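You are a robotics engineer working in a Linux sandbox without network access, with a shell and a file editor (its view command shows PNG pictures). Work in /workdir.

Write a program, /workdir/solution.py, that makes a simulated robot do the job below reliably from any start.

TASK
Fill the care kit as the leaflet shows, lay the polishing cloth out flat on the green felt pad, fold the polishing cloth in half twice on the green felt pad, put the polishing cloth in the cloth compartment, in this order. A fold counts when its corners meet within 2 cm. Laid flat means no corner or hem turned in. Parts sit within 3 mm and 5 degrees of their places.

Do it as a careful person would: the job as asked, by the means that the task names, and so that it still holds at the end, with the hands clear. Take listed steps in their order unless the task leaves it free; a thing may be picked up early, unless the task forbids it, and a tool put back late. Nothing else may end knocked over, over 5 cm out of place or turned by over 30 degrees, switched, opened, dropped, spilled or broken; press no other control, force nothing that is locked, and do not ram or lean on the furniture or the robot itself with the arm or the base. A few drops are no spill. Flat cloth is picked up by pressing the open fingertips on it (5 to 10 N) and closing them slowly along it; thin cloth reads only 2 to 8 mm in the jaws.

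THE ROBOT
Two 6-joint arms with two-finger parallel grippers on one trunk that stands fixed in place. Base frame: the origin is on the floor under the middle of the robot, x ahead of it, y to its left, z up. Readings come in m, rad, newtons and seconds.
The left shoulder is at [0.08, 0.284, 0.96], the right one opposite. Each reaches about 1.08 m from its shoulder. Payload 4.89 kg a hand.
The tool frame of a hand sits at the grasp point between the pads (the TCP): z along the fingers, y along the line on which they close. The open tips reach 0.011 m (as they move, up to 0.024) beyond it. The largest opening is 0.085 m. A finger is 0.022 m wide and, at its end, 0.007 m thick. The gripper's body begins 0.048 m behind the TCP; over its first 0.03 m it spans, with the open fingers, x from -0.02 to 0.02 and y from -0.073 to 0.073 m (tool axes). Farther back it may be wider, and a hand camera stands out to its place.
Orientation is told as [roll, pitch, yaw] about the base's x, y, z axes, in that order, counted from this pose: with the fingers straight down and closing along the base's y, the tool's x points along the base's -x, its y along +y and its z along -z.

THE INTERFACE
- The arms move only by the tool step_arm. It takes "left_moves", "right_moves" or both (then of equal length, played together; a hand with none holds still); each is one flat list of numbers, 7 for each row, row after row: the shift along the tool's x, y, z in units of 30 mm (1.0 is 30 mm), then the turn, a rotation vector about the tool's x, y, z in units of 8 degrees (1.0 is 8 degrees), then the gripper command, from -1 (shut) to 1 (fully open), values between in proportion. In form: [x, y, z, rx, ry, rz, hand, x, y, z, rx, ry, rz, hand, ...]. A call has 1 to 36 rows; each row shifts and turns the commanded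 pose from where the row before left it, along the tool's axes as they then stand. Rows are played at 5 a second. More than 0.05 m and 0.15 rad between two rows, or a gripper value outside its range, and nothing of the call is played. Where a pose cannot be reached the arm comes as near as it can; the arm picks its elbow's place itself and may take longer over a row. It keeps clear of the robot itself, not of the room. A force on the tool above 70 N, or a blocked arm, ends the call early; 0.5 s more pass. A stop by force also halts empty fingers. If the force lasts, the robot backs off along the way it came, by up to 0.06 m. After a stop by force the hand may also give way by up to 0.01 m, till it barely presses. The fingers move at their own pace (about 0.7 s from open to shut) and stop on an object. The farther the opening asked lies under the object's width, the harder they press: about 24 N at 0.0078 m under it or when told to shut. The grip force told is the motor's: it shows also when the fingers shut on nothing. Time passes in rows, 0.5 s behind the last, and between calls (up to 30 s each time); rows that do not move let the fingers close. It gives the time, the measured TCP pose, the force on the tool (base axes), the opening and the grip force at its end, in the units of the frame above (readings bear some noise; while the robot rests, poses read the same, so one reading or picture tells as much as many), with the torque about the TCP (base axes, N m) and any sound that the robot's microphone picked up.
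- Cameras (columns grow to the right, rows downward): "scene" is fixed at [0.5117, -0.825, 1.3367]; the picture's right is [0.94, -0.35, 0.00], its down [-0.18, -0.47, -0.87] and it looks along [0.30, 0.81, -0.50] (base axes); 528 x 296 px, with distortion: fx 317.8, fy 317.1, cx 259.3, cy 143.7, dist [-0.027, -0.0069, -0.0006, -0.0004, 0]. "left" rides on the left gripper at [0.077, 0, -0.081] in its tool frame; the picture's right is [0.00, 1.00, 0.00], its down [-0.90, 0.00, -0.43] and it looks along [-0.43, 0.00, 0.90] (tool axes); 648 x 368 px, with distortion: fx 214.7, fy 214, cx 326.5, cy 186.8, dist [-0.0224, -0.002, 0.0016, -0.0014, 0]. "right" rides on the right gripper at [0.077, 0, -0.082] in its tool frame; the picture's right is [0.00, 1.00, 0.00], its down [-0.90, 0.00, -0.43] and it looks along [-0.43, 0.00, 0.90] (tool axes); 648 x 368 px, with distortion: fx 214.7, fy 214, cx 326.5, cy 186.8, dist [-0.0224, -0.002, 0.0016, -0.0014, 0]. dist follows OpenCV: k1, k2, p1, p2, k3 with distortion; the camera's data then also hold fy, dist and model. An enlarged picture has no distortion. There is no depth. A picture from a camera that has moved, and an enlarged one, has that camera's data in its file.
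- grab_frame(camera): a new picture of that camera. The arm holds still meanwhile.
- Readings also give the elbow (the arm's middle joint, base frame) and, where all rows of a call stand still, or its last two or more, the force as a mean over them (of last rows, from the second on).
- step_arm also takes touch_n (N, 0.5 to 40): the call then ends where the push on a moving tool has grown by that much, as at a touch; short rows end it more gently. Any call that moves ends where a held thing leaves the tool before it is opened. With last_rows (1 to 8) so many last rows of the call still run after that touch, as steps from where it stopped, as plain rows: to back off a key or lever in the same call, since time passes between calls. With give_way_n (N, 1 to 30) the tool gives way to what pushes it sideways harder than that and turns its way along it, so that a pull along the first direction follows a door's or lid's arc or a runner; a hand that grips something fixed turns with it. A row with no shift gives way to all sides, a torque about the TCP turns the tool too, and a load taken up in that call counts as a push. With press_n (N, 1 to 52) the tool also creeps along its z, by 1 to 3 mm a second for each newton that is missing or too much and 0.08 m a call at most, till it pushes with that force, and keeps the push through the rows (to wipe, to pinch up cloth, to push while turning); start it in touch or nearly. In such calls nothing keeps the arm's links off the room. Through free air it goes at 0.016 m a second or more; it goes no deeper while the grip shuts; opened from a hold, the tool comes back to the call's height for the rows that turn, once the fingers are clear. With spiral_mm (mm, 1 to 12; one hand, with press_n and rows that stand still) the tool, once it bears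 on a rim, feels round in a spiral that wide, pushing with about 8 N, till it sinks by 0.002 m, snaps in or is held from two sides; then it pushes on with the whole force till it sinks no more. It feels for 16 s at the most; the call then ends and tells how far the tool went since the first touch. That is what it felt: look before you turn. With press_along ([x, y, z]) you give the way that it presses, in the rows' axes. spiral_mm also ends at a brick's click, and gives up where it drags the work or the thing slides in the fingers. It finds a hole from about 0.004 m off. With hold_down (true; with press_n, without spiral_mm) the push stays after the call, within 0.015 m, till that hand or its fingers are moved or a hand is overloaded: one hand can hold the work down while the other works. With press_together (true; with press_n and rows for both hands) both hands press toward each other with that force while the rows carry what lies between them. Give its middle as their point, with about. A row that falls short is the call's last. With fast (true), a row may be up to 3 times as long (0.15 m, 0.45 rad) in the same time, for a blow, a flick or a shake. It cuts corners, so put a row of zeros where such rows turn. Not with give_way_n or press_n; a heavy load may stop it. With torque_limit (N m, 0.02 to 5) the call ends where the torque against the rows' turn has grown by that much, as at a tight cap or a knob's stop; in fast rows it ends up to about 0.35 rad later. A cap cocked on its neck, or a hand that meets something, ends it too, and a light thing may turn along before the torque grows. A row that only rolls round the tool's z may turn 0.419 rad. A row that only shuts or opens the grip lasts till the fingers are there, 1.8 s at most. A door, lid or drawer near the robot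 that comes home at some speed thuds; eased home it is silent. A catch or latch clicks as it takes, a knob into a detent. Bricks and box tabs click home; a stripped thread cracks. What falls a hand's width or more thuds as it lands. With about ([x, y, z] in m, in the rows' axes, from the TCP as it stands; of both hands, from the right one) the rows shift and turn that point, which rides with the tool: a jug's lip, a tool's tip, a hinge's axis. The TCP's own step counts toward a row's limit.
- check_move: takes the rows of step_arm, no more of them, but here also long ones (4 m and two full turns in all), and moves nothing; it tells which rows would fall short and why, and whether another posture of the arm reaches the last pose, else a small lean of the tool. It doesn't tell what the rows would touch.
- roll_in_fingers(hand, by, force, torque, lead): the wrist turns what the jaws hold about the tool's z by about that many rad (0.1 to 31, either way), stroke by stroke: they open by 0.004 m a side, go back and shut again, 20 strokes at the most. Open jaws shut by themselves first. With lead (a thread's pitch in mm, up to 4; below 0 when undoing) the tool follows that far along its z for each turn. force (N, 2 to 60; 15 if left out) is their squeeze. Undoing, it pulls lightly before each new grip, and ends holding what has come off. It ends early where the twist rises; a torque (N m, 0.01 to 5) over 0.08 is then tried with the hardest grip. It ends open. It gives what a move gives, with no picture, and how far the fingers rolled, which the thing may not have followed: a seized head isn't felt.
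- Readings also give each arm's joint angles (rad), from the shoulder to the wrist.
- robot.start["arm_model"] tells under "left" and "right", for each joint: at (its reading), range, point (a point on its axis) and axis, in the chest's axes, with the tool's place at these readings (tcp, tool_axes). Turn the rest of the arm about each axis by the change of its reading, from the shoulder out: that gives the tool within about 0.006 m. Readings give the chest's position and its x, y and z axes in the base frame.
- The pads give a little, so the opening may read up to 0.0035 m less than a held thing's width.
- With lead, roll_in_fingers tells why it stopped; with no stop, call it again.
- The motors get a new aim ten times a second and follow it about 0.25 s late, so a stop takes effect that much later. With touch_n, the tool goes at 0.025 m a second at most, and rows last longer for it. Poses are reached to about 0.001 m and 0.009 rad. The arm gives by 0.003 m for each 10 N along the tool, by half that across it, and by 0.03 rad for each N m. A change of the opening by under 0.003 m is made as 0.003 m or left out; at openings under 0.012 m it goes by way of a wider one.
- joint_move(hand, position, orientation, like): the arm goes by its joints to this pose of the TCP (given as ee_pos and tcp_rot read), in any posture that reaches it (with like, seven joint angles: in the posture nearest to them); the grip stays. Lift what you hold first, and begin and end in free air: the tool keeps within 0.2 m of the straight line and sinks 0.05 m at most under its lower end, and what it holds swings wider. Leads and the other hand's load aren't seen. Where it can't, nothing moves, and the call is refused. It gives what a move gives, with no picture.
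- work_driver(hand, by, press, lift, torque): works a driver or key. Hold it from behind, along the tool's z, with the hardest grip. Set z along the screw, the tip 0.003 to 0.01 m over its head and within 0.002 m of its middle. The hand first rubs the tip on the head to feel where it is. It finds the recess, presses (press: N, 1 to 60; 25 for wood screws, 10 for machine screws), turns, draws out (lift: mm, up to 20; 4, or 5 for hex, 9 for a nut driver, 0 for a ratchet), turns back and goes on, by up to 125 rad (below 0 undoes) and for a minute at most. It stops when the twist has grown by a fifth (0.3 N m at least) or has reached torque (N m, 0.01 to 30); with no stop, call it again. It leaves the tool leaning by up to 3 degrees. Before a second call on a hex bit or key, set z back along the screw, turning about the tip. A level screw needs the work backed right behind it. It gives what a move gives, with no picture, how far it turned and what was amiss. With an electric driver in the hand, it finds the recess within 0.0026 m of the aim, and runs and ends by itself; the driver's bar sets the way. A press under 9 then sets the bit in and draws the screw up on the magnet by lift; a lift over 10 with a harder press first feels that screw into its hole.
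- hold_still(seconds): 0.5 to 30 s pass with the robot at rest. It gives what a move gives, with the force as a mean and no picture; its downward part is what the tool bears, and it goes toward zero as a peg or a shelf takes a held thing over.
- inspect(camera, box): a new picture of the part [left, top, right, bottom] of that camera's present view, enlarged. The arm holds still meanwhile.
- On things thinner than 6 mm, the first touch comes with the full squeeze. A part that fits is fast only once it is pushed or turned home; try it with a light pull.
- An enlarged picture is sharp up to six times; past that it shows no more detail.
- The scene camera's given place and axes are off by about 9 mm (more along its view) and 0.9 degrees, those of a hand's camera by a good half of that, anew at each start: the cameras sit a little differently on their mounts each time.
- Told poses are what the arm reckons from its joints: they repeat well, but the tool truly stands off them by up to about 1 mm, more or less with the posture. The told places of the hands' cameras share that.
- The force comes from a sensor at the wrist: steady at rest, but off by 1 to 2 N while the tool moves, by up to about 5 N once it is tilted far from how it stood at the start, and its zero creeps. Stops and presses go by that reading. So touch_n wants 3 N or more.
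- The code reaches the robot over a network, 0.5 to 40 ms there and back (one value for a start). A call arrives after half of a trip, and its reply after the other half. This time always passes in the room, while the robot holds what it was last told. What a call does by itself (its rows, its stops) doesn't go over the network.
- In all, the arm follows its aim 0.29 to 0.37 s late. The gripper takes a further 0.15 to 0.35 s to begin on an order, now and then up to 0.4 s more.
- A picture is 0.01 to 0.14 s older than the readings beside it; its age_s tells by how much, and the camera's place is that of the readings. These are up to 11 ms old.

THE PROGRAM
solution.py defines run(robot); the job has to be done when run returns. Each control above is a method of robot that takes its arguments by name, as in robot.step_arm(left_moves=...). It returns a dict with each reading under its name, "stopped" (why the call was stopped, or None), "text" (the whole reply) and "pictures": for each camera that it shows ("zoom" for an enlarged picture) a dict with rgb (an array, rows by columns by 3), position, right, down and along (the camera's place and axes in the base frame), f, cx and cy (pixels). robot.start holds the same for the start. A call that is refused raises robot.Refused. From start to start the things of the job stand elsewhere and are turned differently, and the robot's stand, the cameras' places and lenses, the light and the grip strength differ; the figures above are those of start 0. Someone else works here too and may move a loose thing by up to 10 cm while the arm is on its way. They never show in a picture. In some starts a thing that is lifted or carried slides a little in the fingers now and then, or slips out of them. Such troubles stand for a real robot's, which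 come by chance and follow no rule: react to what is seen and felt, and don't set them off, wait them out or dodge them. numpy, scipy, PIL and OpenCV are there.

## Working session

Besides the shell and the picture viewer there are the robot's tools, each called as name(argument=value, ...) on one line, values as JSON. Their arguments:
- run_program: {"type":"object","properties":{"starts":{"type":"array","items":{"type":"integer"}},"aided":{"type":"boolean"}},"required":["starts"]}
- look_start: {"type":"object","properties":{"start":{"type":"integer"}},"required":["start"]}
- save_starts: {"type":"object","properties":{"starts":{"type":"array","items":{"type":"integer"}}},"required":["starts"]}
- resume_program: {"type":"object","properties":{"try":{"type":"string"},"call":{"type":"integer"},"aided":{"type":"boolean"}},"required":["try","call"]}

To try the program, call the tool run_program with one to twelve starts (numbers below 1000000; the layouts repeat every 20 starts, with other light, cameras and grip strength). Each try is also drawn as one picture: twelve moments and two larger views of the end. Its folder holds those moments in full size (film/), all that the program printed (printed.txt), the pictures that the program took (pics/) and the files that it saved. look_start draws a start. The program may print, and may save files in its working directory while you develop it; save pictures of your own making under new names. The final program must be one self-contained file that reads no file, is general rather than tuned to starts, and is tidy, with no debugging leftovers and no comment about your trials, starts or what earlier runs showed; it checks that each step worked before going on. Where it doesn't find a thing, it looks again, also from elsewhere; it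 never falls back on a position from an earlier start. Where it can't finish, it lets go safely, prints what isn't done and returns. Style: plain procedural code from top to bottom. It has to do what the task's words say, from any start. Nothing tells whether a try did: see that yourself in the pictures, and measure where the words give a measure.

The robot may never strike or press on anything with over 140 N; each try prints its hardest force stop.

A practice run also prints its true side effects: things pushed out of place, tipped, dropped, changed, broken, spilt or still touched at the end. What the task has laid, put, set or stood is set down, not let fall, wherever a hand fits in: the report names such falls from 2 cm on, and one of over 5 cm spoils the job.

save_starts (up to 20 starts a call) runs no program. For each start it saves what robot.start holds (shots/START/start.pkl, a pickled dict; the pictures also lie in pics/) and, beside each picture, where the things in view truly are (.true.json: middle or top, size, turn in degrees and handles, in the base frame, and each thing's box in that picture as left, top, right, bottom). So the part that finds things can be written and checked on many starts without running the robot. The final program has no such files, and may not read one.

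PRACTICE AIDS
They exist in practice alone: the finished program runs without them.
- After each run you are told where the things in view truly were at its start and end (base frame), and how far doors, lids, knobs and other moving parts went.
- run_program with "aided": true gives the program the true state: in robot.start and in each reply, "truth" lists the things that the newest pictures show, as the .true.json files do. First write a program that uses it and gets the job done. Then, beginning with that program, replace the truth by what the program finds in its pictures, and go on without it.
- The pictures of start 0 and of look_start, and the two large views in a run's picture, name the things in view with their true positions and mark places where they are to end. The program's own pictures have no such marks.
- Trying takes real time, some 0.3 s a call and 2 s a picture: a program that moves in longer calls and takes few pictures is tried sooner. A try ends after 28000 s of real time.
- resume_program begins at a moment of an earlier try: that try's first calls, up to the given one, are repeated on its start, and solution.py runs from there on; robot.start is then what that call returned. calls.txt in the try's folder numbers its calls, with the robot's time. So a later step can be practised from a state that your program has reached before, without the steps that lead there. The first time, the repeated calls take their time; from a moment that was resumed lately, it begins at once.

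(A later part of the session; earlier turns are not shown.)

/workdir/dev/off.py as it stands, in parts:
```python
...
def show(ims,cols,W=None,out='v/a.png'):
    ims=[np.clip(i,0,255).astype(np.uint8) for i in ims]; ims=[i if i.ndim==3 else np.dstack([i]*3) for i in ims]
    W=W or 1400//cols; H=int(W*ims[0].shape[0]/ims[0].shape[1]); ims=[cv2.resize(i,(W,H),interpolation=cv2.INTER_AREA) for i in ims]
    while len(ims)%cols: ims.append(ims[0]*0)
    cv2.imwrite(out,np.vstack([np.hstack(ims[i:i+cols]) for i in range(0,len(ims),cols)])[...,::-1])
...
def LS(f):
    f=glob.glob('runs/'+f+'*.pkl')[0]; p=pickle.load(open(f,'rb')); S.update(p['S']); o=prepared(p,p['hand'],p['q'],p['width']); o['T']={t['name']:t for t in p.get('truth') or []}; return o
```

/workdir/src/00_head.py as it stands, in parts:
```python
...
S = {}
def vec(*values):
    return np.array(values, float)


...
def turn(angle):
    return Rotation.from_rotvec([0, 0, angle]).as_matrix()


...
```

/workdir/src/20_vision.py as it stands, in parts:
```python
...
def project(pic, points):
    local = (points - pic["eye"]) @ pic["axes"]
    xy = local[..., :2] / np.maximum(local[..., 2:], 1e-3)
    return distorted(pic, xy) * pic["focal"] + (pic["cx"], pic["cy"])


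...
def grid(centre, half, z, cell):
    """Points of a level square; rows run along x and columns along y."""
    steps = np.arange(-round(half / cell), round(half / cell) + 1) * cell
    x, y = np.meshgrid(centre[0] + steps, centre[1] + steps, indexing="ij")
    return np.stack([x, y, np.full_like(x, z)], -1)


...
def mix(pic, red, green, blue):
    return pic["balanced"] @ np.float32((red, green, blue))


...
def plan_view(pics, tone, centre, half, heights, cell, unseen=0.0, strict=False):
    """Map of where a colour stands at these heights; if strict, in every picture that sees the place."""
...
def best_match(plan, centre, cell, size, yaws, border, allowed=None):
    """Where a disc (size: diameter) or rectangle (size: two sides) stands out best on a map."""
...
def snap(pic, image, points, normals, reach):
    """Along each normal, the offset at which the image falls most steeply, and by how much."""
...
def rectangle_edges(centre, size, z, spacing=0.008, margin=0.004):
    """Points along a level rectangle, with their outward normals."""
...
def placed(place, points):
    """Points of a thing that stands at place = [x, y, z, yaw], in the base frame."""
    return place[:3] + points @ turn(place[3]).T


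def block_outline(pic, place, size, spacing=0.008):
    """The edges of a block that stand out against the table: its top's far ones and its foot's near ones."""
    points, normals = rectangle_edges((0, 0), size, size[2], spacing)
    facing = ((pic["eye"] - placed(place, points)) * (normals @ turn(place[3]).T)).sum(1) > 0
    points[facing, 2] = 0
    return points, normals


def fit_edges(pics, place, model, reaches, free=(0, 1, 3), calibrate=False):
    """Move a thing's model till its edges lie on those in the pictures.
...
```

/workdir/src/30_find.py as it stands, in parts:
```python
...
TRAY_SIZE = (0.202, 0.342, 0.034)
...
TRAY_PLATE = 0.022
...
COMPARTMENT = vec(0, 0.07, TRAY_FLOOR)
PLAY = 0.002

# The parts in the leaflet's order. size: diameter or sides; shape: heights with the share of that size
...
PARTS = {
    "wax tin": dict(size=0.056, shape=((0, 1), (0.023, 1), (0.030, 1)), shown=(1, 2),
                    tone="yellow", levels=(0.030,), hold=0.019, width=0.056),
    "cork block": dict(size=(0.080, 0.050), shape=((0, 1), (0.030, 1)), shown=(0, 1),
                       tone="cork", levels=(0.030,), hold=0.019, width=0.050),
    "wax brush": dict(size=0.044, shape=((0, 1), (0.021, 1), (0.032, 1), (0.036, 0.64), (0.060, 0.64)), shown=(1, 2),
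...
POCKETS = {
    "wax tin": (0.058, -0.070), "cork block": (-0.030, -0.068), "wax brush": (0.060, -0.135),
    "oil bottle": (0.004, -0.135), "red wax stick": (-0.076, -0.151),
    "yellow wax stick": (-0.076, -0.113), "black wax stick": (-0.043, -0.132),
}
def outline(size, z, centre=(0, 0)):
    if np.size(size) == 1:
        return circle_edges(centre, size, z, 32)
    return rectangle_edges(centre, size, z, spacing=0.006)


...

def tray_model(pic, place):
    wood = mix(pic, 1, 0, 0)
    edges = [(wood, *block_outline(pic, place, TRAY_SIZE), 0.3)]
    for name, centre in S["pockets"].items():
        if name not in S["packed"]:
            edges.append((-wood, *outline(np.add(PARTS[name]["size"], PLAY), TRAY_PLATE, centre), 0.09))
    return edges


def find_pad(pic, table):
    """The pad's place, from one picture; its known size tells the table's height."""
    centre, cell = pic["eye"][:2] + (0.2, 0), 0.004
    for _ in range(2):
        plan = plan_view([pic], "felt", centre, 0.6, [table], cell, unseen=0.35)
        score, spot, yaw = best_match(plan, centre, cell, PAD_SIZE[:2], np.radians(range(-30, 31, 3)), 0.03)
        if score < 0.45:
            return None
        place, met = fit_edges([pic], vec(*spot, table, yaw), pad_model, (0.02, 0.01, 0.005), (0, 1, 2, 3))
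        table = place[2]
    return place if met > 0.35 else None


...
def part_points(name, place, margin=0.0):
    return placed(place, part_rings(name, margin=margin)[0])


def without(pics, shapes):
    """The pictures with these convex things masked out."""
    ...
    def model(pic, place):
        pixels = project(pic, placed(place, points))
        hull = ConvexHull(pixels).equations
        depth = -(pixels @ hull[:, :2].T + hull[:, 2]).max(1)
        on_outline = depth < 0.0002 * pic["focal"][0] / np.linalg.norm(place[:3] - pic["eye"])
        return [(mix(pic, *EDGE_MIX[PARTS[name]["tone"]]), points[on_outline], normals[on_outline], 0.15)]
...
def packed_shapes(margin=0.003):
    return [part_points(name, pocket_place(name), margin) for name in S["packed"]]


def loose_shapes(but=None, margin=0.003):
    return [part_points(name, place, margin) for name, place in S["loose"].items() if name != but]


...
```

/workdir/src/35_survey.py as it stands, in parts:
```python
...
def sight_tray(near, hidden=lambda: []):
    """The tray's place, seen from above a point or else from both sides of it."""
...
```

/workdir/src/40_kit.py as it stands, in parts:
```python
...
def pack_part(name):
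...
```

```bash
cd /workdir; cat > dev/lg.sh <<'E'
sed -e 's/pack_part\///; s/seat_part\/seat_part/seat/; s/q=\[//; s/stopped in row [0-9]* ([a-z]* hand): //; s/the force on the tool changed by as much as was asked.*/TOUCH/' | cut -c1-${1:-135}
E
chmod +x dev/lg.sh; sed -n '/held cork/,/fit yellow/p' runs/061_start64/log.txt | grep "seat_part\|set_grip\|plan\|rise" | grep -v pick_part| dev/lg.sh 330; grep -h "felt\|spiral\|sank" runs/061*/calls.txt runs/061*/log.txt | sed 's/.*w=[0-9.]* //' | cut -c1-250 | sed 's/[0-9.]\+/N/g' | sort | uniq -c | sort -rn | head
```

```text
#42 t=62.2 seat r 0.8324, -0.3378, 0.7853, 0.003, 0.0, 0.0] F=[1.2, 0.5, 0.9] w=0.05  
#43 t=64.8 seat r 0.8324, -0.3392, 0.7625, 0.003, 0.0, 0.0] F=[0.7, -1.1, 0.2] w=0.05 TOUCH
#44 t=66.3 set_grip r 0.8322, -0.3381, 0.7628, -0.005, 0.0, 0.0] F=[0.4, -0.5, 0.5] w=0.0548  
#45 t=67.5 fill_kit/rise r 0.832, -0.3379, 0.8579, -0.005, 0.0, 0.0] F=[0.8, 0.4, -0.2] w=0.0548  
   plan {'turn': 0.0, 'along': 0.0, 'width': 0.028, 'lean': 0.0, 'end': -0.349, 'start': -0.349, 'open': 0.048, 'room': 0.01}
#54 t=79.7 seat r 0.9222, -0.4051, 0.8092, -0.344, -0.004, 0.0036] F=[1.0, 0.5, 0.6] w=0.0284  
#55 t=82.2 seat r 0.9228, -0.4045, 0.7874, -0.347, -0.0012, 0.0026] F=[0.5, 0.6, 0.6] w=0.0284 TOUCH
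#56 t=83.7 set_grip r 0.9228, -0.4046, 0.7875, -0.356, -0.0019, 0.0007] F=[0.3, 0.2, -0.2] w=0.0328  
#57 t=84.8 fill_kit/rise r 0.9226, -0.4045, 0.8582, -0.356, 0.0007, 0.0019] F=[0.5, 0.2, -0.1] w=0.0328  
   plan {'turn': 0.0, 'along': 0.0, 'width': 0.034, 'lean': 0.0, 'end': 0.0, 'start': 0.0, 'open': 0.054, 'room': 0.013}
#66 t=98.5 seat r 0.867, -0.4046, 0.8081, 0.005, -0.0, 0.002] F=[0.2, -0.6, -0.4] w=0.0336  
#67 t=100.1 seat r 0.8671, -0.4044, 0.8002, 0.005, -0.0, 0.005] F=[0.1, 1.6, 0.2] w=0.0336 TOUCH
#68 t=118.8 seat r 0.8674, -0.4038, 0.7849, 0.011, 0.009, 0.0001] F=[4.8, 2.0, 8.2] w=0.0336  ['the right tool went since the first touch: [0.0001, -0.0002, 0.0]']
#69 t=120.5 set_grip r 0.8674, -0.4039, 0.785, 0.011, 0.009, 0.0001] F=[1.1, 0.1, 0.1] w=0.0396  
#70 t=121.5 fill_kit/rise r 0.8658, -0.4038, 0.8526, -0.007, 0.0, 0.0] F=[1.3, 0.5, -0.2] w=0.0396  
   plan {'turn': 0.0, 'along': 0.0, 'width': 0.018, 'lean': 0.0, 'end': 0.0, 'start': 0.0, 'open': 0.038, 'room': 0.006}
#79 t=133.0 seat r 0.7866, -0.4203, 0.8035, 0.002, 0.002, 0.002] F=[0.1, -0.5, -0.2] w=0.0176  
#80 t=134.6 seat r 0.7874, -0.4212, 0.7952, 0.002, 0.003, 0.002] F=[0.8, 0.3, -0.4] w=0.0176 TOUCH
#81 t=152.9 seat r 0.7876, -0.4208, 0.7795, -0.002, -0.0, -0.007] F=[-1.0, -4.1, 7.7] w=0.0176  ['the right tool went since the first touch: [0.0002, 0.0003, -0.0002]']
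#82 t=154.8 set_grip r 0.7876, -0.4209, 0.7796, 0.0, 0.0, -0.009] F=[0.5, 0.2, -0.4] w=0.0236  
#83 t=155.9 fill_kit/rise r 0.7874, -0.4191, 0.8536, -0.0, 0.0, 0.0] F=[0.1, 0.0, -0.6] w=0.0236  
   plan {'turn': 0.0, 'along': 0.0, 'width': 0.018, 'lean': 0.0, 'end': 0.0, 'start': 0.0, 'open': 0.038, 'room': 0.004}
     17 stopped in row N (right hand): it sank and bears again, or is held from two sides; the com ['the right tool went since the first touch: [-N, N, -N]']
      4 stopped in row N (right hand): it sank and bears again, or is held from two sides; the com ['the right tool went since the first touch: [-N, -N, -N]']
      1 stopped in row N (right hand): it sank and bears again, or is held from two sides; the com ['the right tool went since the first touch: [N, N, -N]']
      1 stopped in row N (right hand): it sank and bears again, or is held from two sides; the com ['the right tool went since the first touch: [N, -N, -N]']
```

```bash
cd /workdir; cat > dev/k2.py <<'E'
exec(open('dev/off.py').read())
def load(f):
    pic=LS(f); T=pic['T']
    name=[n for n in PARTS if n not in S['packed'] and n not in S['loose']][0]
    hp=vec(*T[name]['centre'],pic['q'][3]); hp[2]-=PARTS[name]['height']/2
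    return without([pic],packed_shapes()+[part_points(name,hp,0.006)]+loose_shapes())[0],name,T
def draw(pic,place,model):
    im=(pic['rgb']*(0.5+0.5*pic['free'][...,None])).astype(np.uint8).copy()
    for image,points,normals,least in model(pic,place):
        w=placed(place,points); off,fall=snap(pic,image,w,normals@turn(place[3]).T,0.005)
        for p,o,f in zip(project(pic,w),off,fall):
            if np.abs(p).max()<3000: cv2.circle(im,tuple(int(v) for v in p),2,(0,0,255) if f<least else (0,255,0) if abs(o)<0.0012 else (255,0,0),-1)
    return im[::-1,::-1]
if __name__=='__main__':
    ims=[]
    for f in sorted(glob.glob('runs/061_start64/*pack_part.pkl')):
        pic,name,T=load(f[5:-4]); print(name,T['care kit tray']['centre'],T['care kit tray']['yaw'],T.get('wax tin',{}).get('centre'),S['tray'])
        if name in('wax brush','black wax stick','red wax stick','oil bottle'): ims.append(draw(pic,S['tray'],tray_model))
    show(ims,2,750)
E
python3 dev/k2.py
```

```text
wax tin [0.862, -0.27, 0.757] -90.0 [0.919, -0.339, 0.803] [ 0.8625 -0.27    0.7399  0.0002]
cork block [0.862, -0.27, 0.757] -90.0 [0.919, -0.34, 0.762] [ 0.8625 -0.27    0.7399  0.0002]
wax brush [0.862, -0.267, 0.757] -90.0 [0.919, -0.337, 0.762] [ 0.8625 -0.27    0.7399  0.0002]
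oil bottle [0.862, -0.267, 0.757] -90.0 [0.919, -0.337, 0.762] [ 0.8625 -0.27    0.7399  0.0002]
red wax stick [0.863, -0.269, 0.757] -90.0 [0.92, -0.338, 0.762] [ 0.8625 -0.27    0.7399  0.0002]
yellow wax stick [0.862, -0.271, 0.757] -90.0 [0.919, -0.34, 0.762] [ 0.8625 -0.27    0.7399  0.0002]
black wax stick [0.862, -0.271, 0.757] -90.0 [0.919, -0.34, 0.762] [ 0.8625 -0.27    0.7399  0.0002]
```

View /workdir/v/a.png

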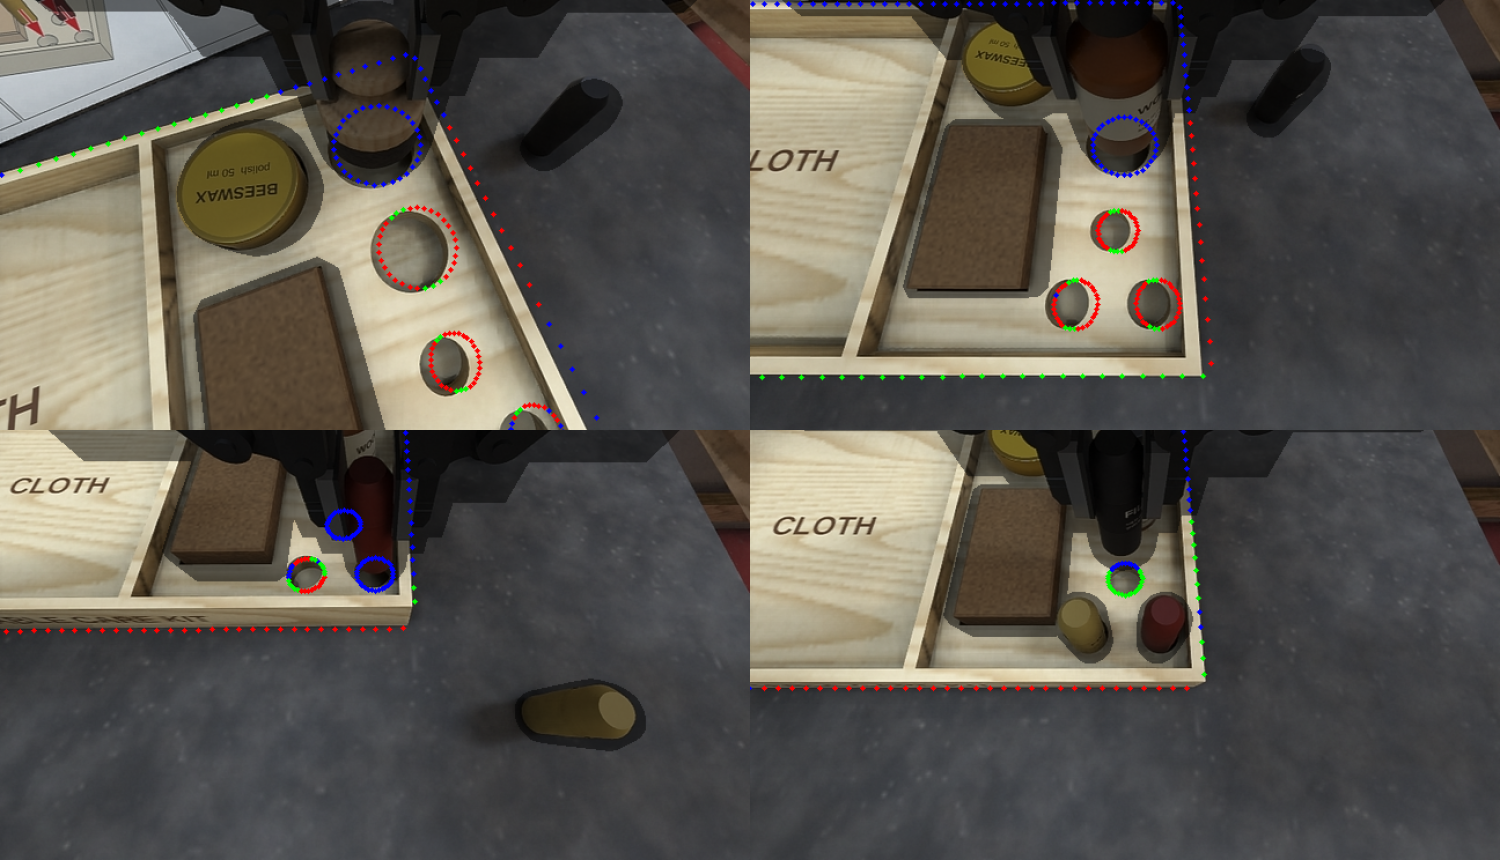

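```bash
cd /workdir; echo 68; sed -n '/fit cork/,/fit wax brush/p' runs/061_start68/log.txt | grep -v "PIC\|pick_part" | dev/lg.sh 260;  grep -A1 "rise" runs/061_start68/log.txt | grep plan | head -1; echo 62; sed -n '/fit red/,/fit yellow/p' runs/061_start62/log.txt | grep -v "PIC\|overview" | dev/lg.sh 200 | head -32; echo 61;  sed -n '/fit yellow/,$p' runs/061_start61/log.txt | grep "fit\|tray\|plan" | dev/lg.sh 200; echo 63;  sed -n '/fit black/,$p' runs/061_start63/log.txt | grep -v "PIC\|overview" | dev/lg.sh 200
```

```text
68
   fit cork block [0.737, -0.1786, 0.7393, 0.1555] 0.7 err [2.0, 1.4] [0.735, -0.18, 0.755]
#39 t=62.9 carry_part r 0.7491, -0.1776, 0.8569, 0.15, 0.0046, -0.0034] F=[-0.1, -0.1, -0.3] w=0.0499  
#40 t=65.0 carry_part r 0.894, -0.2879, 0.857, 0.01, -0.002, 0.005] F=[-0.8, 0.4, -0.8] w=0.0499  
   tray True [0.9111, -0.2195, 0.7393, 0.0065] [('cork block', [0.88, -0.288, 0.857], 91.0), ('care kit tray', [0.912, -0.22, 0.757], -90.0)]
   held cork block [-2.0, 0.0, 0.9] 91.0
#42 t=66.5 seat r 0.8935, -0.287, 0.7848, 0.012, 0.005, -0.0019] F=[-0.3, 0.8, 0.2] w=0.0499  
#43 t=68.0 seat r 0.8936, -0.2875, 0.7775, 0.003, 0.003, -0.002] F=[0.4, 0.1, 1.1] w=0.0499 TOUCH
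#44 t=73.1 seat r 0.8928, -0.2879, 0.7683, -0.0066, -0.143, -0.004] F=[0.3, 0.0, 0.9] w=0.0499 it sank and bears again, or is held from two sides; the com ['the right tool went since the first touch: [0.0024, -0.0005, -0.0092]']
#45 t=74.3 seat r 0.8926, -0.2878, 0.7674, -0.0066, -0.143, -0.004] F=[-0.2, 0.3, 0.7] w=0.0499 TOUCH
#46 t=75.8 set_grip r 0.8928, -0.2878, 0.7678, -0.0066, -0.141, -0.004] F=[-0.6, 0.0, 0.7] w=0.055  
#47 t=77.1 fill_kit/rise r 0.8926, -0.288, 0.8571, -0.0066, -0.141, -0.004] F=[-0.2, 0.7, -0.2] w=0.055  
   plan {'turn': 0.0, 'along': 0.0, 'width': 0.028, 'lean': 0.12, 'end': 0.0, 'start': 0.0, 'open': 0.048, 'room': 0.015}
   fit wax brush [0.838, -0.5125, 0.7393, 0.0] 0.86 err [-0.0, 0.5] [0.838, -0.513, 0.77]
   plan {'turn': 0.0, 'along': 0.012, 'width': 0.05, 'lean': 0.0, 'end': 0.0, 'start': 0.209, 'open': 0.07, 'room': 0.002}
62
   fit red wax stick [0.7323, -0.3862, 0.7392, 0.0] 1.0 err [1.3, -0.2] [0.731, -0.386, 0.771]
#76 t=132.5 pick_part r 0.732, -0.3866, 0.8133, -0.0, 0.0, 0.0] F=[-1.0, 0.6, -0.6] w=0.0395  
#77 t=135.8 pick_part r 0.7322, -0.3858, 0.7728, 0.0, 0.0, 0.0] F=[-0.6, 0.9, -0.3] w=0.0395  
#78 t=137.4 pick_part/set_grip r 0.7322, -0.3858, 0.7728, 0.0, 0.0, 0.0] F=[-0.6, 0.7, -0.7] w=0.0179  
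#79 t=138.7 carry_part r 0.7315, -0.3858, 0.8145, 0.0, 0.0, 0.0] F=[-0.3, 0.4, -1.5] w=0.0179  
#80 t=140.1 carry_part r 0.8361, -0.3707, 0.8144, -0.0, 0.0, 0.0] F=[-0.8, 0.0, -0.9] w=0.0179  
   tray True [0.9126, -0.2206, 0.7392, -0.0039] [('red wax stick', [0.836, -0.371, 0.813], -48.0), ('care kit tray', [0.913, -0.218, 0.757], -92.0)]
   held red wax stick [-0.1, -0.3, 1.4] -48.0
#82 t=141.0 seat r 0.8358, -0.3705, 0.8027, -0.007, 0.0, 0.007] F=[0.6, 3.1, -0.1] w=0.0179  
#83 t=142.5 seat r 0.8362, -0.3707, 0.7946, -0.009, 0.0, 0.002] F=[-0.1, 1.8, 0.5] w=0.0179 TOUCH
#84 t=159.9 seat r 0.8358, -0.3709, 0.7947, 0.012, 0.009, -0.0019] F=[2.3, 0.5, 6.5] w=0.0179  ['the right tool went since the first touch: [-0.0007, -0.0002, 0.0]']
#85 t=161.0 seat r 0.8356, -0.3711, 0.7948, -0.004, 0.005, -0.002] F=[0.0, 0.5, -0.8] w=0.0179 TOUCH
   ! seat failed red wax stick
#86 t=162.4 set_grip r 0.8343, -0.3713, 0.7945, -0.004, -0.002, -0.007] F=[-0.7, 0.2, -0.5] w=0.0232  
#87 t=163.4 fill_kit/rise r 0.8349, -0.3716, 0.8568, -0.004, -0.002, -0.007] F=[-0.5, -0.2, -1.0] w=0.0232  
   spot {'yellow wax stick': 2, 'black wax stick': 1}
   spot {'red wax stick': 23, 'yellow wax stick': 1, 'black wax stick': 1}
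   plan {'turn': 0.0, 'along': 0.0, 'width': 0.018, 'lean': 0.0, 'end': 0.0, 'start': 0.0, 'open': 0.038, 'room': 0.002}
#96 t=175.8 pick_part r 0.7988, -0.3333, 0.8573, -0.003, -0.004, 0.005] F=[0.0, -0.1, -0.6] w=0.038  
   fit red wax stick [0.8047, -0.3333, 0.7392, 0.0] 0.45 err [-16.3, 3.7] [0.821, -0.337, 0.78]
#98 t=176.9 pick_part r 0.8048, -0.3333, 0.8127, -0.004, 0.002, -0.002] F=[-0.4, 0.4, -0.5] w=0.038  
#99 t=179.4 pick_part r 0.8049, -0.3331, 0.774, 0.007, 0.002, -0.002] F=[-1.5, 0.0, 1.0] w=0.038 TOUCH
#100 t=180.7 fill_kit/rise r 0.8049, -0.333, 0.8569, 0.007, 0.003, -0.002] F=[-1.4, -0.2, -0.9] w=0.038  
   spot {'red wax stick': 23, 'yellow wax stick': 2, 'black wax stick': 2}
   plan {'turn': 0.0, 'along': 0.0, 'width': 0.018, 'lean': 0.0, 'end': 0.0, 'start': 0.0, 'open': 0.038, 'room': 0.002}
#105 t=186.9 pick_part r 0.7992, -0.3327, 0.8578, 0.002, 0.002, 0.005] F=[-1.1, 0.9, -0.2] w=0.038  
   fit red wax stick [0.805, -0.3338, 0.7392, 0.0] 0.46 err [-16.0, 3.2] [0.821, -0.337, 0.78]
#107 t=188.1 pick_part r 0.8041, -0.3339, 0.8128, 0.002, 0.002, -0.004] F=[-0.7, 0.6, 0.1] w=0.038  
#108 t=190.3 pick_part r 0.8052, -0.3337, 0.7741, -0.0, -0.003, 0.002] F=[-0.9, 0.5, 2.9] w=0.038  
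#109 t=191.9 pick_part/set_grip r 0.8053, -0.3339, 0.7753, -0.0, -0.001, 0.0] F=[-2.1, -0.1, 6.4] w=0.0175  
#110 t=193.2 carry_part r 0.8056, -0.3346, 0.8147, -0.0, -0.003, 0.002] F=[-0.9, 0.3, -1.5] w=0.0175  
#111 t=194.2 carry_part r 0.8354, -0.3708, 0.8176, -0.007, -0.002, 0.0] F=[-1.3, 0.1, 0.2] w=0.0175  
61
   fit yellow wax stick [0.8394, -0.392, 0.7394, 0.0] 0.98 err [0.4, -1.0] [0.839, -0.391, 0.771]
   tray True [0.9126, -0.1712, 0.7394, -0.0037] [('yellow wax stick', [0.835, -0.284, 0.849], 149.0), ('care kit tray', [0.913, -0.17, 0.757], -92.0)]
   plan {'turn': 0.0, 'along': 0.0, 'width': 0.018, 'lean': 0.0, 'end': 0.0, 'start': 0.0, 'open': 0.038, 'room': 0.013}
   fit black wax stick [0.6736, -0.0937, 0.7394, 0.0] 0.84 err [0.6, 0.3] [0.673, -0.094, 0.771]
   plan {'turn': 0.0, 'along': 0.0, 'width': 0.018, 'lean': 0.0, 'end': 0.0, 'start': 0.0, 'open': 0.038, 'room': 0.013}
   fit black wax stick [0.674, -0.0939, 0.7394, 0.0] 0.87 err [1.0, 0.1] [0.673, -0.094, 0.771]
   tray False [0.9126, -0.1712, 0.7394, -0.0037] [('black wax stick', [0.868, -0.303, 0.849], -63.0), ('care kit tray', [0.913, -0.17, 0.757], -92.0)]
#109 t=178.2 sight_tray r 0.7634, -0.171, 0.9799, -0.0018, -0.106, -0.0038] F=[-0.2, -1.5, -1.1] w=0.0182  
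#110 PIC 026_sight_tray right
63
   fit black wax stick [0.6732, -0.4586, 0.7392, 0.0] 0.93 err [0.2, 0.4] [0.673, -0.459, 0.771]
#99 t=201.9 pick_part r 0.6733, -0.4591, 0.813, -0.003, -0.002, -0.002] F=[-0.1, 0.0, 0.7] w=0.0384  
#100 t=204.4 pick_part r 0.6729, -0.4578, 0.773, -0.003, -0.002, -0.002] F=[0.2, 0.4, 1.3] w=0.0384  
#101 t=206.1 pick_part/set_grip r 0.6729, -0.4578, 0.7731, 0.005, -0.002, -0.002] F=[-0.2, -0.1, 1.5] w=0.0179  
#102 t=207.8 carry_part r 0.6728, -0.4578, 0.851, 0.005, -0.002, -0.002] F=[-0.5, -0.2, -0.1] w=0.0179  
#103 t=209.9 carry_part r 0.8201, -0.3517, 0.8519, -0.004, 0.0, 0.003] F=[-0.6, 0.0, 0.3] w=0.0179  
   tray False [0.8627, -0.2201, 0.7392, -0.0033] [('black wax stick', [0.82, -0.352, 0.85], -133.0), ('care kit tray', [0.866, -0.223, 0.757], -91.0)]
#105 t=211.7 sight_tray r 0.7126, -0.221, 0.9795, -0.0031, -0.096, 0.0033] F=[-0.1, -0.5, 0.0] w=0.0179  
#107 t=214.4 sight_tray r 0.7133, -0.3685, 0.9796, -0.0039, -0.101, -0.0016] F=[-0.6, 0.5, -0.3] w=0.0179  
#109 t=216.1 carry_part r 0.7136, -0.3688, 1.0208, -0.0039, -0.101, -0.0016] F=[-0.6, -0.2, -0.4] w=0.0179  
#110 t=218.5 carry_part r 0.83, -0.3545, 1.0222, -0.023, -0.0031, -0.0029] F=[-0.7, 0.2, 0.2] w=0.0179  
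   held black wax stick [-117.0, -14.5, -41.4] -133.0
   ! held black wax stick [-117.0, -14.5, -41.4]
#111 t=221.6 seat r 0.8308, -0.3533, 0.8024, -0.023, 0.0001, 0.004] F=[-0.6, -0.2, 0.5] w=0.0179  
#112 t=223.2 seat r 0.8309, -0.3534, 0.7951, -0.023, 0.0001, 0.004] F=[-0.3, 0.0, 1.7] w=0.0179 TOUCH
#113 t=240.5 seat r 0.8308, -0.3534, 0.7951, -0.036, 0.005, -0.0002] F=[2.0, 0.5, 6.9] w=0.0179  ['the right tool went since the first touch: [-0.0002, 0.0001, 0.0]']
#114 t=241.7 seat r 0.8305, -0.3533, 0.7949, -0.03, 0.0091, 0.0017] F=[-0.1, 0.5, 1.4] w=0.0179 TOUCH
   ! seat failed black wax stick
#115 t=242.9 set_grip r 0.8293, -0.3533, 0.795, -0.023, 0.0, 0.0] F=[-0.4, -0.2, 0.2] w=0.0236  
#116 t=244.0 fill_kit/rise r 0.8293, -0.3534, 0.8569, -0.023, 0.0, 0.0] F=[0.2, 0.5, 0.2] w=0.0236  
   spot {}
   spot {}
   spot {}
```

```bash
cd /workdir; grep "spot\|fit\|overview " runs/061_start70/log.txt | dev/lg.sh 170 | head -14
python3 - <<'E'
s=open('src/30_find.py').read()
old=s[s.index('def tray_model'):s.index('def find_pad')]
new='''def tray_model(pic, place):
    """The tray's outline where it is plain to see, the inner edges of its rims and its empty pockets."""
    wood = mix(pic, 1, 0, 0)
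    points, normals = block_outline(pic, place, TRAY_SIZE)
    toward = (pic["eye"] - place[:3]) @ turn(place[3]) - points
    side_face = TRAY_SIZE[2] * (toward * normals).sum(1) / toward[:, 2]
    plain = (side_face < 0.0005) | (side_face > 0.012)
    edges = [(wood, points[plain], normals[plain], 0.3)]
    edges += [(-wood, *rectangle_edges(centre, size, TRAY_SIZE[2]), 0.15) for centre, size in TRAY_BAYS]
    for name, centre in S["pockets"].items():
        if name not in S["packed"]:
            edges.append((-wood, *outline(np.add(PARTS[name]["size"], PLAY), TRAY_PLATE, centre), 0.09))
    return edges


'''
s=s.replace(old,new).replace('PLAY = 0.002\n','TRAY_BAYS = (((0, 0.07), (0.19, 0.19)), ((0, -0.098), (0.19, 0.134)))\nPLAY = 0.002\n')
open('src/30_find.py','w').write(s)
E
cat > dev/k3.py <<'E'
exec(open('dev/k2.py').read().split("if __name__")[0])
def pocket_only(name):
    def m(pic,place): return [(-mix(pic,1,0,0),*outline(np.add(PARTS[name]["size"], PLAY), TRAY_PLATE, POCKETS[name]),0.09)]
    return m
out={}
for d in sorted(glob.glob('runs/061_start*')):
    row=[]
    for f in sorted(glob.glob(d+'/*pack_part.pkl'))[:7]:
        pic,name,T=load(f[5:-4]); pk=vec(*POCKETS[name],0)
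        place,met=fit_edges([pic],S['tray'],tray_model,(0.008,0.004,0.002))
        p2,m2=fit_edges([pic],place,pocket_only(name),(0.003,0.002),(0,1))
        tt=T['care kit tray']
        row.append('%.2f (%4.1f %4.1f %4.1f) [%4.1f %4.1f]'%(met,*((place[:2]-tt['centre'][:2])*1000),np.degrees(place[3])-tt['yaw']-90,*((p2-place)[:2]*1000)) if m2 else '%.2f (%4.1f %4.1f %4.1f) [  -    - ]'%(met,*((place[:2]-tt['centre'][:2])*1000),np.degrees(place[3])-tt['yaw']-90))
    print(d[-2:],' '.join(row))
E
python3 dev/k3.py
```

```text
#18 t=28.2 fill_kit/overview r 0.7119, -0.4916, 0.9586, -0.0004, -0.197, 0.004] F=[1.6, -0.2, 0.5] w=0.0  
#19 PIC 009_overview right
#20 t=30.4 fill_kit/overview r 0.7126, -0.1918, 0.9583, -0.0015, -0.199, -0.0046] F=[1.2, -0.8, 0.5] w=0.0  
#21 PIC 010_overview right
   spot {'wax tin': 3, 'cork block': 4, 'wax brush': 3, 'oil bottle': 2, 'red wax stick': 5, 'yellow wax stick': 6, 'black wax stick': 3}
   fit wax tin [0.6447, -0.0952, 0.739, 0.0] 0.82 err [-0.3, -0.2] [0.645, -0.095, 0.756]
   fit cork block [0.6977, -0.189, 0.739, -0.086] 0.88 err [-0.3, -1.0] [0.698, -0.188, 0.755]
   fit wax brush [0.6838, -0.5513, 0.739, 0.0] 0.9 err [-0.2, -0.3] [0.684, -0.551, 0.77]
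#60 t=95.0 fill_kit/overview r 0.7118, -0.1909, 0.9584, 0.0053, -0.196, -0.004] F=[1.0, -0.1, 0.1] w=0.0  
#61 PIC 018_overview right
#62 t=98.2 fill_kit/overview r 0.712, -0.4898, 0.9587, -0.0034, -0.204, 0.0046] F=[0.9, -0.6, 0.6] w=0.0  
#63 PIC 019_overview right
   spot {'oil bottle': 2, 'red wax stick': 7, 'yellow wax stick': 6, 'black wax stick': 1}
   fit oil bottle [0.6752, -0.2594, 0.739, 0.0] 0.86 err [0.2, -0.4] [0.675, -0.259, 0.786]
60 0.98 ( 0.7 -0.3 -0.4) [-0.1 -0.2] 0.98 ( 0.6 -1.0 -0.5) [-0.2 -0.1] 0.98 ( 1.7 -0.1 -0.8) [  -    - ] 0.96 ( 1.9 -0.8 -0.7) [  -    - ] 0.90 ( 1.7 -1.3 -0.9) [-0.0  0.3] 0.95 ( 1.3 -1.2 -0.0) [-0.0  0.1] 0.96 ( 1.0 -0.8 -0.0) [-0.0  0.1]
61 0.97 ( 0.8 -0.6 -0.3) [-0.2  0.0] 0.94 ( 0.8 -1.2 -0.2) [  -    - ] 0.92 ( 1.4 -0.5 -0.6) [  -    - ] 0.96 ( 1.9 -0.6 -0.2) [  -    - ] 0.92 ( 1.5 -0.6 -0.2) [-0.0  0.1] 0.88 ( 1.2 -0.8  0.1) [-0.0  0.0] 0.94 ( 1.7 -0.9  0.0) [-0.0  0.1]
62 0.98 ( 0.3  0.1 -0.2) [-0.1 -0.0] 0.94 ( 0.5 -0.2 -0.2) [  -    - ] 0.96 ( 1.0  0.3 -0.1) [  -    - ] 0.99 ( 0.9  0.6 -0.6) [-0.1  0.1] 0.86 ( 0.9  0.1 -0.5) [-0.0  0.2] 0.93 ( 0.9  0.1 -0.5) [ 0.0  0.1] 0.81 ( 0.7  0.0 -0.5) [  -    - ]
63 0.97 (-0.0  0.5  0.0) [  -    - ] 0.94 ( 0.8  0.3 -0.2) [-0.2 -0.2] 0.92 ( 0.8  1.1 -0.6) [  -    - ] 0.94 ( 1.8  0.2 -0.6) [  -    - ] 0.82 ( 0.4  0.7  0.3) [  -    - ] 0.85 ( 0.1  0.8 -0.3) [  -    - ] 0.96 ( 0.6  0.6 -0.5) [-0.0  0.2]
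64 0.97 ( 0.9  0.4  0.1) [  -    - ] 0.97 ( 0.9  0.0 -0.0) [-0.3 -0.2] 0.96 ( 1.0  1.2 -0.5) [  -    - ] 0.94 ( 1.2  0.3 -0.3) [  -    - ] 0.90 ( 0.7  0.0  0.1) [  -    - ] 0.93 ( 0.9  1.0  0.0) [-0.0  0.0] 0.98 ( 0.9  0.9  0.1) [-0.1 -0.1]
65 0.97 (-0.0  0.4  0.1) [  -    - ] 0.95 ( 1.0  0.9  0.1) [-0.1 -0.2] 0.97 ( 0.1  1.2 -0.2) [  -    - ] 0.92 ( 0.7  0.6 -0.2) [  -    - ] 0.88 ( 0.5  0.1  0.1) [  -    - ] 0.83 ( 0.5  1.5  0.0) [  -    - ] 0.97 ( 1.1  1.0 -0.0) [-0.1  0.2]
66 0.97 (-0.9  1.0  0.3) [  -    - ] 0.97 (-0.8  1.6  0.3) [-0.1 -0.4] 0.91 (-0.5  1.5  0.1) [  -    - ] 0.92 (-0.9  1.0  0.1) [  -    - ] 0.85 (-1.1  1.6  0.1) [  -    - ] 0.87 (-0.7  1.6  0.0) [-0.1 -0.0] 0.94 (-1.0  1.0  0.1) [-0.1 -0.0]
67 0.97 (-0.0 -0.3 -0.0) [  -    - ] 0.97 ( 0.4 -0.4 -0.0) [-0.2 -0.1] 0.95 ( 0.4 -0.3 -0.3) [  -    - ] 0.98 ( 0.7  0.1 -0.3) [  -    - ] 0.86 ( 0.5 -0.1 -0.2) [-0.1  0.0] 0.96 ( 0.2 -0.3 -0.4) [-0.0  0.1] 0.95 ( 0.8 -0.4 -0.5) [-0.0  0.1]
68 0.96 (-0.6  0.3  0.4) [-0.1 -0.0] 0.92 (-0.5  0.7  0.4) [  -    - ] 0.89 (-1.0  0.7  0.4) [  -    - ] 0.98 (-1.0  0.9  0.4) [-0.2  0.1] 0.80 (-1.2  1.5  0.4) [  -    - ] 0.81 (-0.6  1.4  0.3) [  -    - ] 0.98 (-0.3  1.5 -0.0) [-0.1  0.0]
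69 0.94 ( 0.1  1.6 -0.2) [-0.3 -0.0] 0.90 ( 0.3  1.2 -0.2) [  -    - ] 0.96 ( 0.3  1.2 -0.3) [  -    - ] 0.96 ( 0.7  0.8 -0.5) [-0.3  0.1] 0.83 ( 0.7  0.8 -0.6) [  -    - ] 0.91 ( 0.4  0.6 -0.6) [-0.0  0.1] 0.86 ( 1.0  1.1 -0.7) [-0.1  0.1]
70 0.94 ( 0.3 -0.4 -0.3) [  -    - ] 0.94 (-0.0 -1.6 -0.4) [  -    - ] 0.91 (-0.1 -0.1 -0.0) [  -    - ] 0.95 ( 0.9 -0.7 -0.4) [-0.1  0.3] 0.91 ( 0.6 -1.8 -0.3) [  -    - ] 0.90 ( 0.4 -1.6 -0.3) [  -    - ] 0.93 ( 0.7 -1.4 -0.4) [-0.1  0.3]
71 0.97 ( 0.1  0.4  0.3) [  -    - ] 0.95 ( 0.1  0.4  0.2) [ 0.2  0.0] 0.91 (-0.4  0.9  0.2) [  -    - ] 0.92 (-0.7  0.8  0.2) [  -    - ] 0.94 (-0.3  1.5  0.2) [ 0.0 -0.0] 0.94 (-0.1  0.8  0.2) [ 0.0  0.2] 0.96 (-0.3  1.1  0.2) [-0.1  0.0]
```

```bash
cd /workdir; cat > dev/k4.py <<'E'
exec(open('dev/off.py').read())
for f in sorted(glob.glob('runs/061_start*/*sight_tray.pkl')):
    pic=LS(f[5:-4]); T=pic['T']; tt=T['care kit tray']
    hid=[]
    if S['packed']:
        name='black wax stick'; hp=vec(*T[name]['centre'],0); hp[2]-=0.031; hid=[part_points(name,hp,0.006)]
    pics=without([pic],hid+(packed_shapes() if S['packed'] else [])); near=vec(*tt['centre'])+(0.03,-0.05,0); half=0.25
    cell, z = 0.003, S["table"] + TRAY_SIZE[2]
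    plan = plan_view(pics, "pine", near, half + 0.22, [z], cell, unseen=0.4)
    allowed = np.abs(grid((0, 0), half + 0.22, 0, cell)).max(-1) < half
    score, spot, yaw = best_match(plan, near, cell, TRAY_SIZE[:2], np.radians(range(-45, 46, 3)), 0.02, allowed)
    fits = [fit_edges(pics, vec(*spot, S["table"], yaw + flip), tray_model, (0.016, 0.008, 0.004, 0.003)) for flip in (0, np.pi)]
    print(f[14:20],'%.2f'%score,np.round((spot-tt['centre'][:2])*1000),[(round(m,2),np.round((p[:2]-tt['centre'][:2])*1000,1).tolist(),round(np.degrees(p[3]),1)) for p,m in fits])
E
python3 dev/k4.py
```

```text
60/002 0.41 [-6.  1.] [(np.float64(0.79), [4.1, 0.7], np.float64(-0.4)), (np.float64(0.42), [4.3, 1.1], np.float64(179.6))]
61/002 0.38 [-3. 10.] [(np.float64(0.81), [2.6, 6.2], np.float64(-0.9)), (np.float64(0.42), [2.7, 11.3], np.float64(179.2))]
61/026 0.33 [-6. -2.] [(np.float64(0.86), [0.2, -1.9], np.float64(-1.9)), (np.float64(0.9), [0.3, -1.8], np.float64(178.2))]
62/002 0.41 [-6.  4.] [(np.float64(0.61), [-2.0, -0.7], np.float64(-0.3)), (np.float64(0.26), [-2.2, 8.6], np.float64(179.6))]
62/030 0.31 [-6. -2.] [(np.float64(0.87), [0.2, -0.8], np.float64(-2.7)), (np.float64(0.62), [0.2, -0.7], np.float64(177.4))]
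63/002 0.38 [-15.  -5.] [(np.float64(0.7), [-5.3, -9.0], np.float64(0.4)), (np.float64(0.35), [-5.4, -3.3], np.float64(180.3))]
63/025 0.29 [-6.  1.] [(np.float64(0.77), [-1.1, 0.3], np.float64(-1.6)), (np.float64(0.72), [-0.6, 0.3], np.float64(178.6))]
63/026 0.37 [-9.  1.] [(np.float64(0.73), [0.0, 0.0], np.float64(-1.4)), (np.float64(0.43), [0.0, -0.1], np.float64(178.6))]
64/002 0.37 [-12.   7.] [(np.float64(0.8), [-5.0, 5.6], np.float64(-0.2)), (np.float64(0.41), [-4.9, 3.6], np.float64(180.0))]
65/002 0.32 [-12.   4.] [(np.float64(0.77), [-4.9, 4.4], np.float64(0.2)), (np.float64(0.34), [-4.8, 4.2], np.float64(180.2))]
65/025 0.30 [-9.  1.] [(np.float64(0.68), [-2.3, 1.7], np.float64(-1.3)), (np.float64(0.72), [-1.7, 2.0], np.float64(179.0))]
66/002 0.39 [-9.  7.] [(np.float64(0.76), [-0.6, 7.1], np.float64(-0.1)), (np.float64(0.32), [-0.3, 6.7], np.float64(180.1))]
67/002 0.43 [-9. -5.] [(np.float64(0.78), [-5.4, -4.6], np.float64(-0.5)), (np.float64(0.4), [-5.3, -7.7], np.float64(179.7))]
68/002 0.42 [-15.  -2.] [(np.float64(0.64), [-7.5, 0.8], np.float64(0.4)), (np.float64(0.25), [-7.2, -2.0], np.float64(180.6))]
69/002 0.40 [-9. -5.] [(np.float64(0.7), [-0.4, -4.9], np.float64(0.6)), (np.float64(0.29), [-0.6, -1.0], np.float64(180.4))]
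70/002 0.37 [-6. -5.] [(np.float64(0.61), [0.6, -4.7], np.float64(-0.5)), (np.float64(0.26), [0.9, -8.7], np.float64(179.6))]
71/002 0.42 [-6.  1.] [(np.float64(0.86), [1.6, 0.7], np.float64(0.1)), (np.float64(0.41), [1.8, 1.0], np.float64(180.2))]
```

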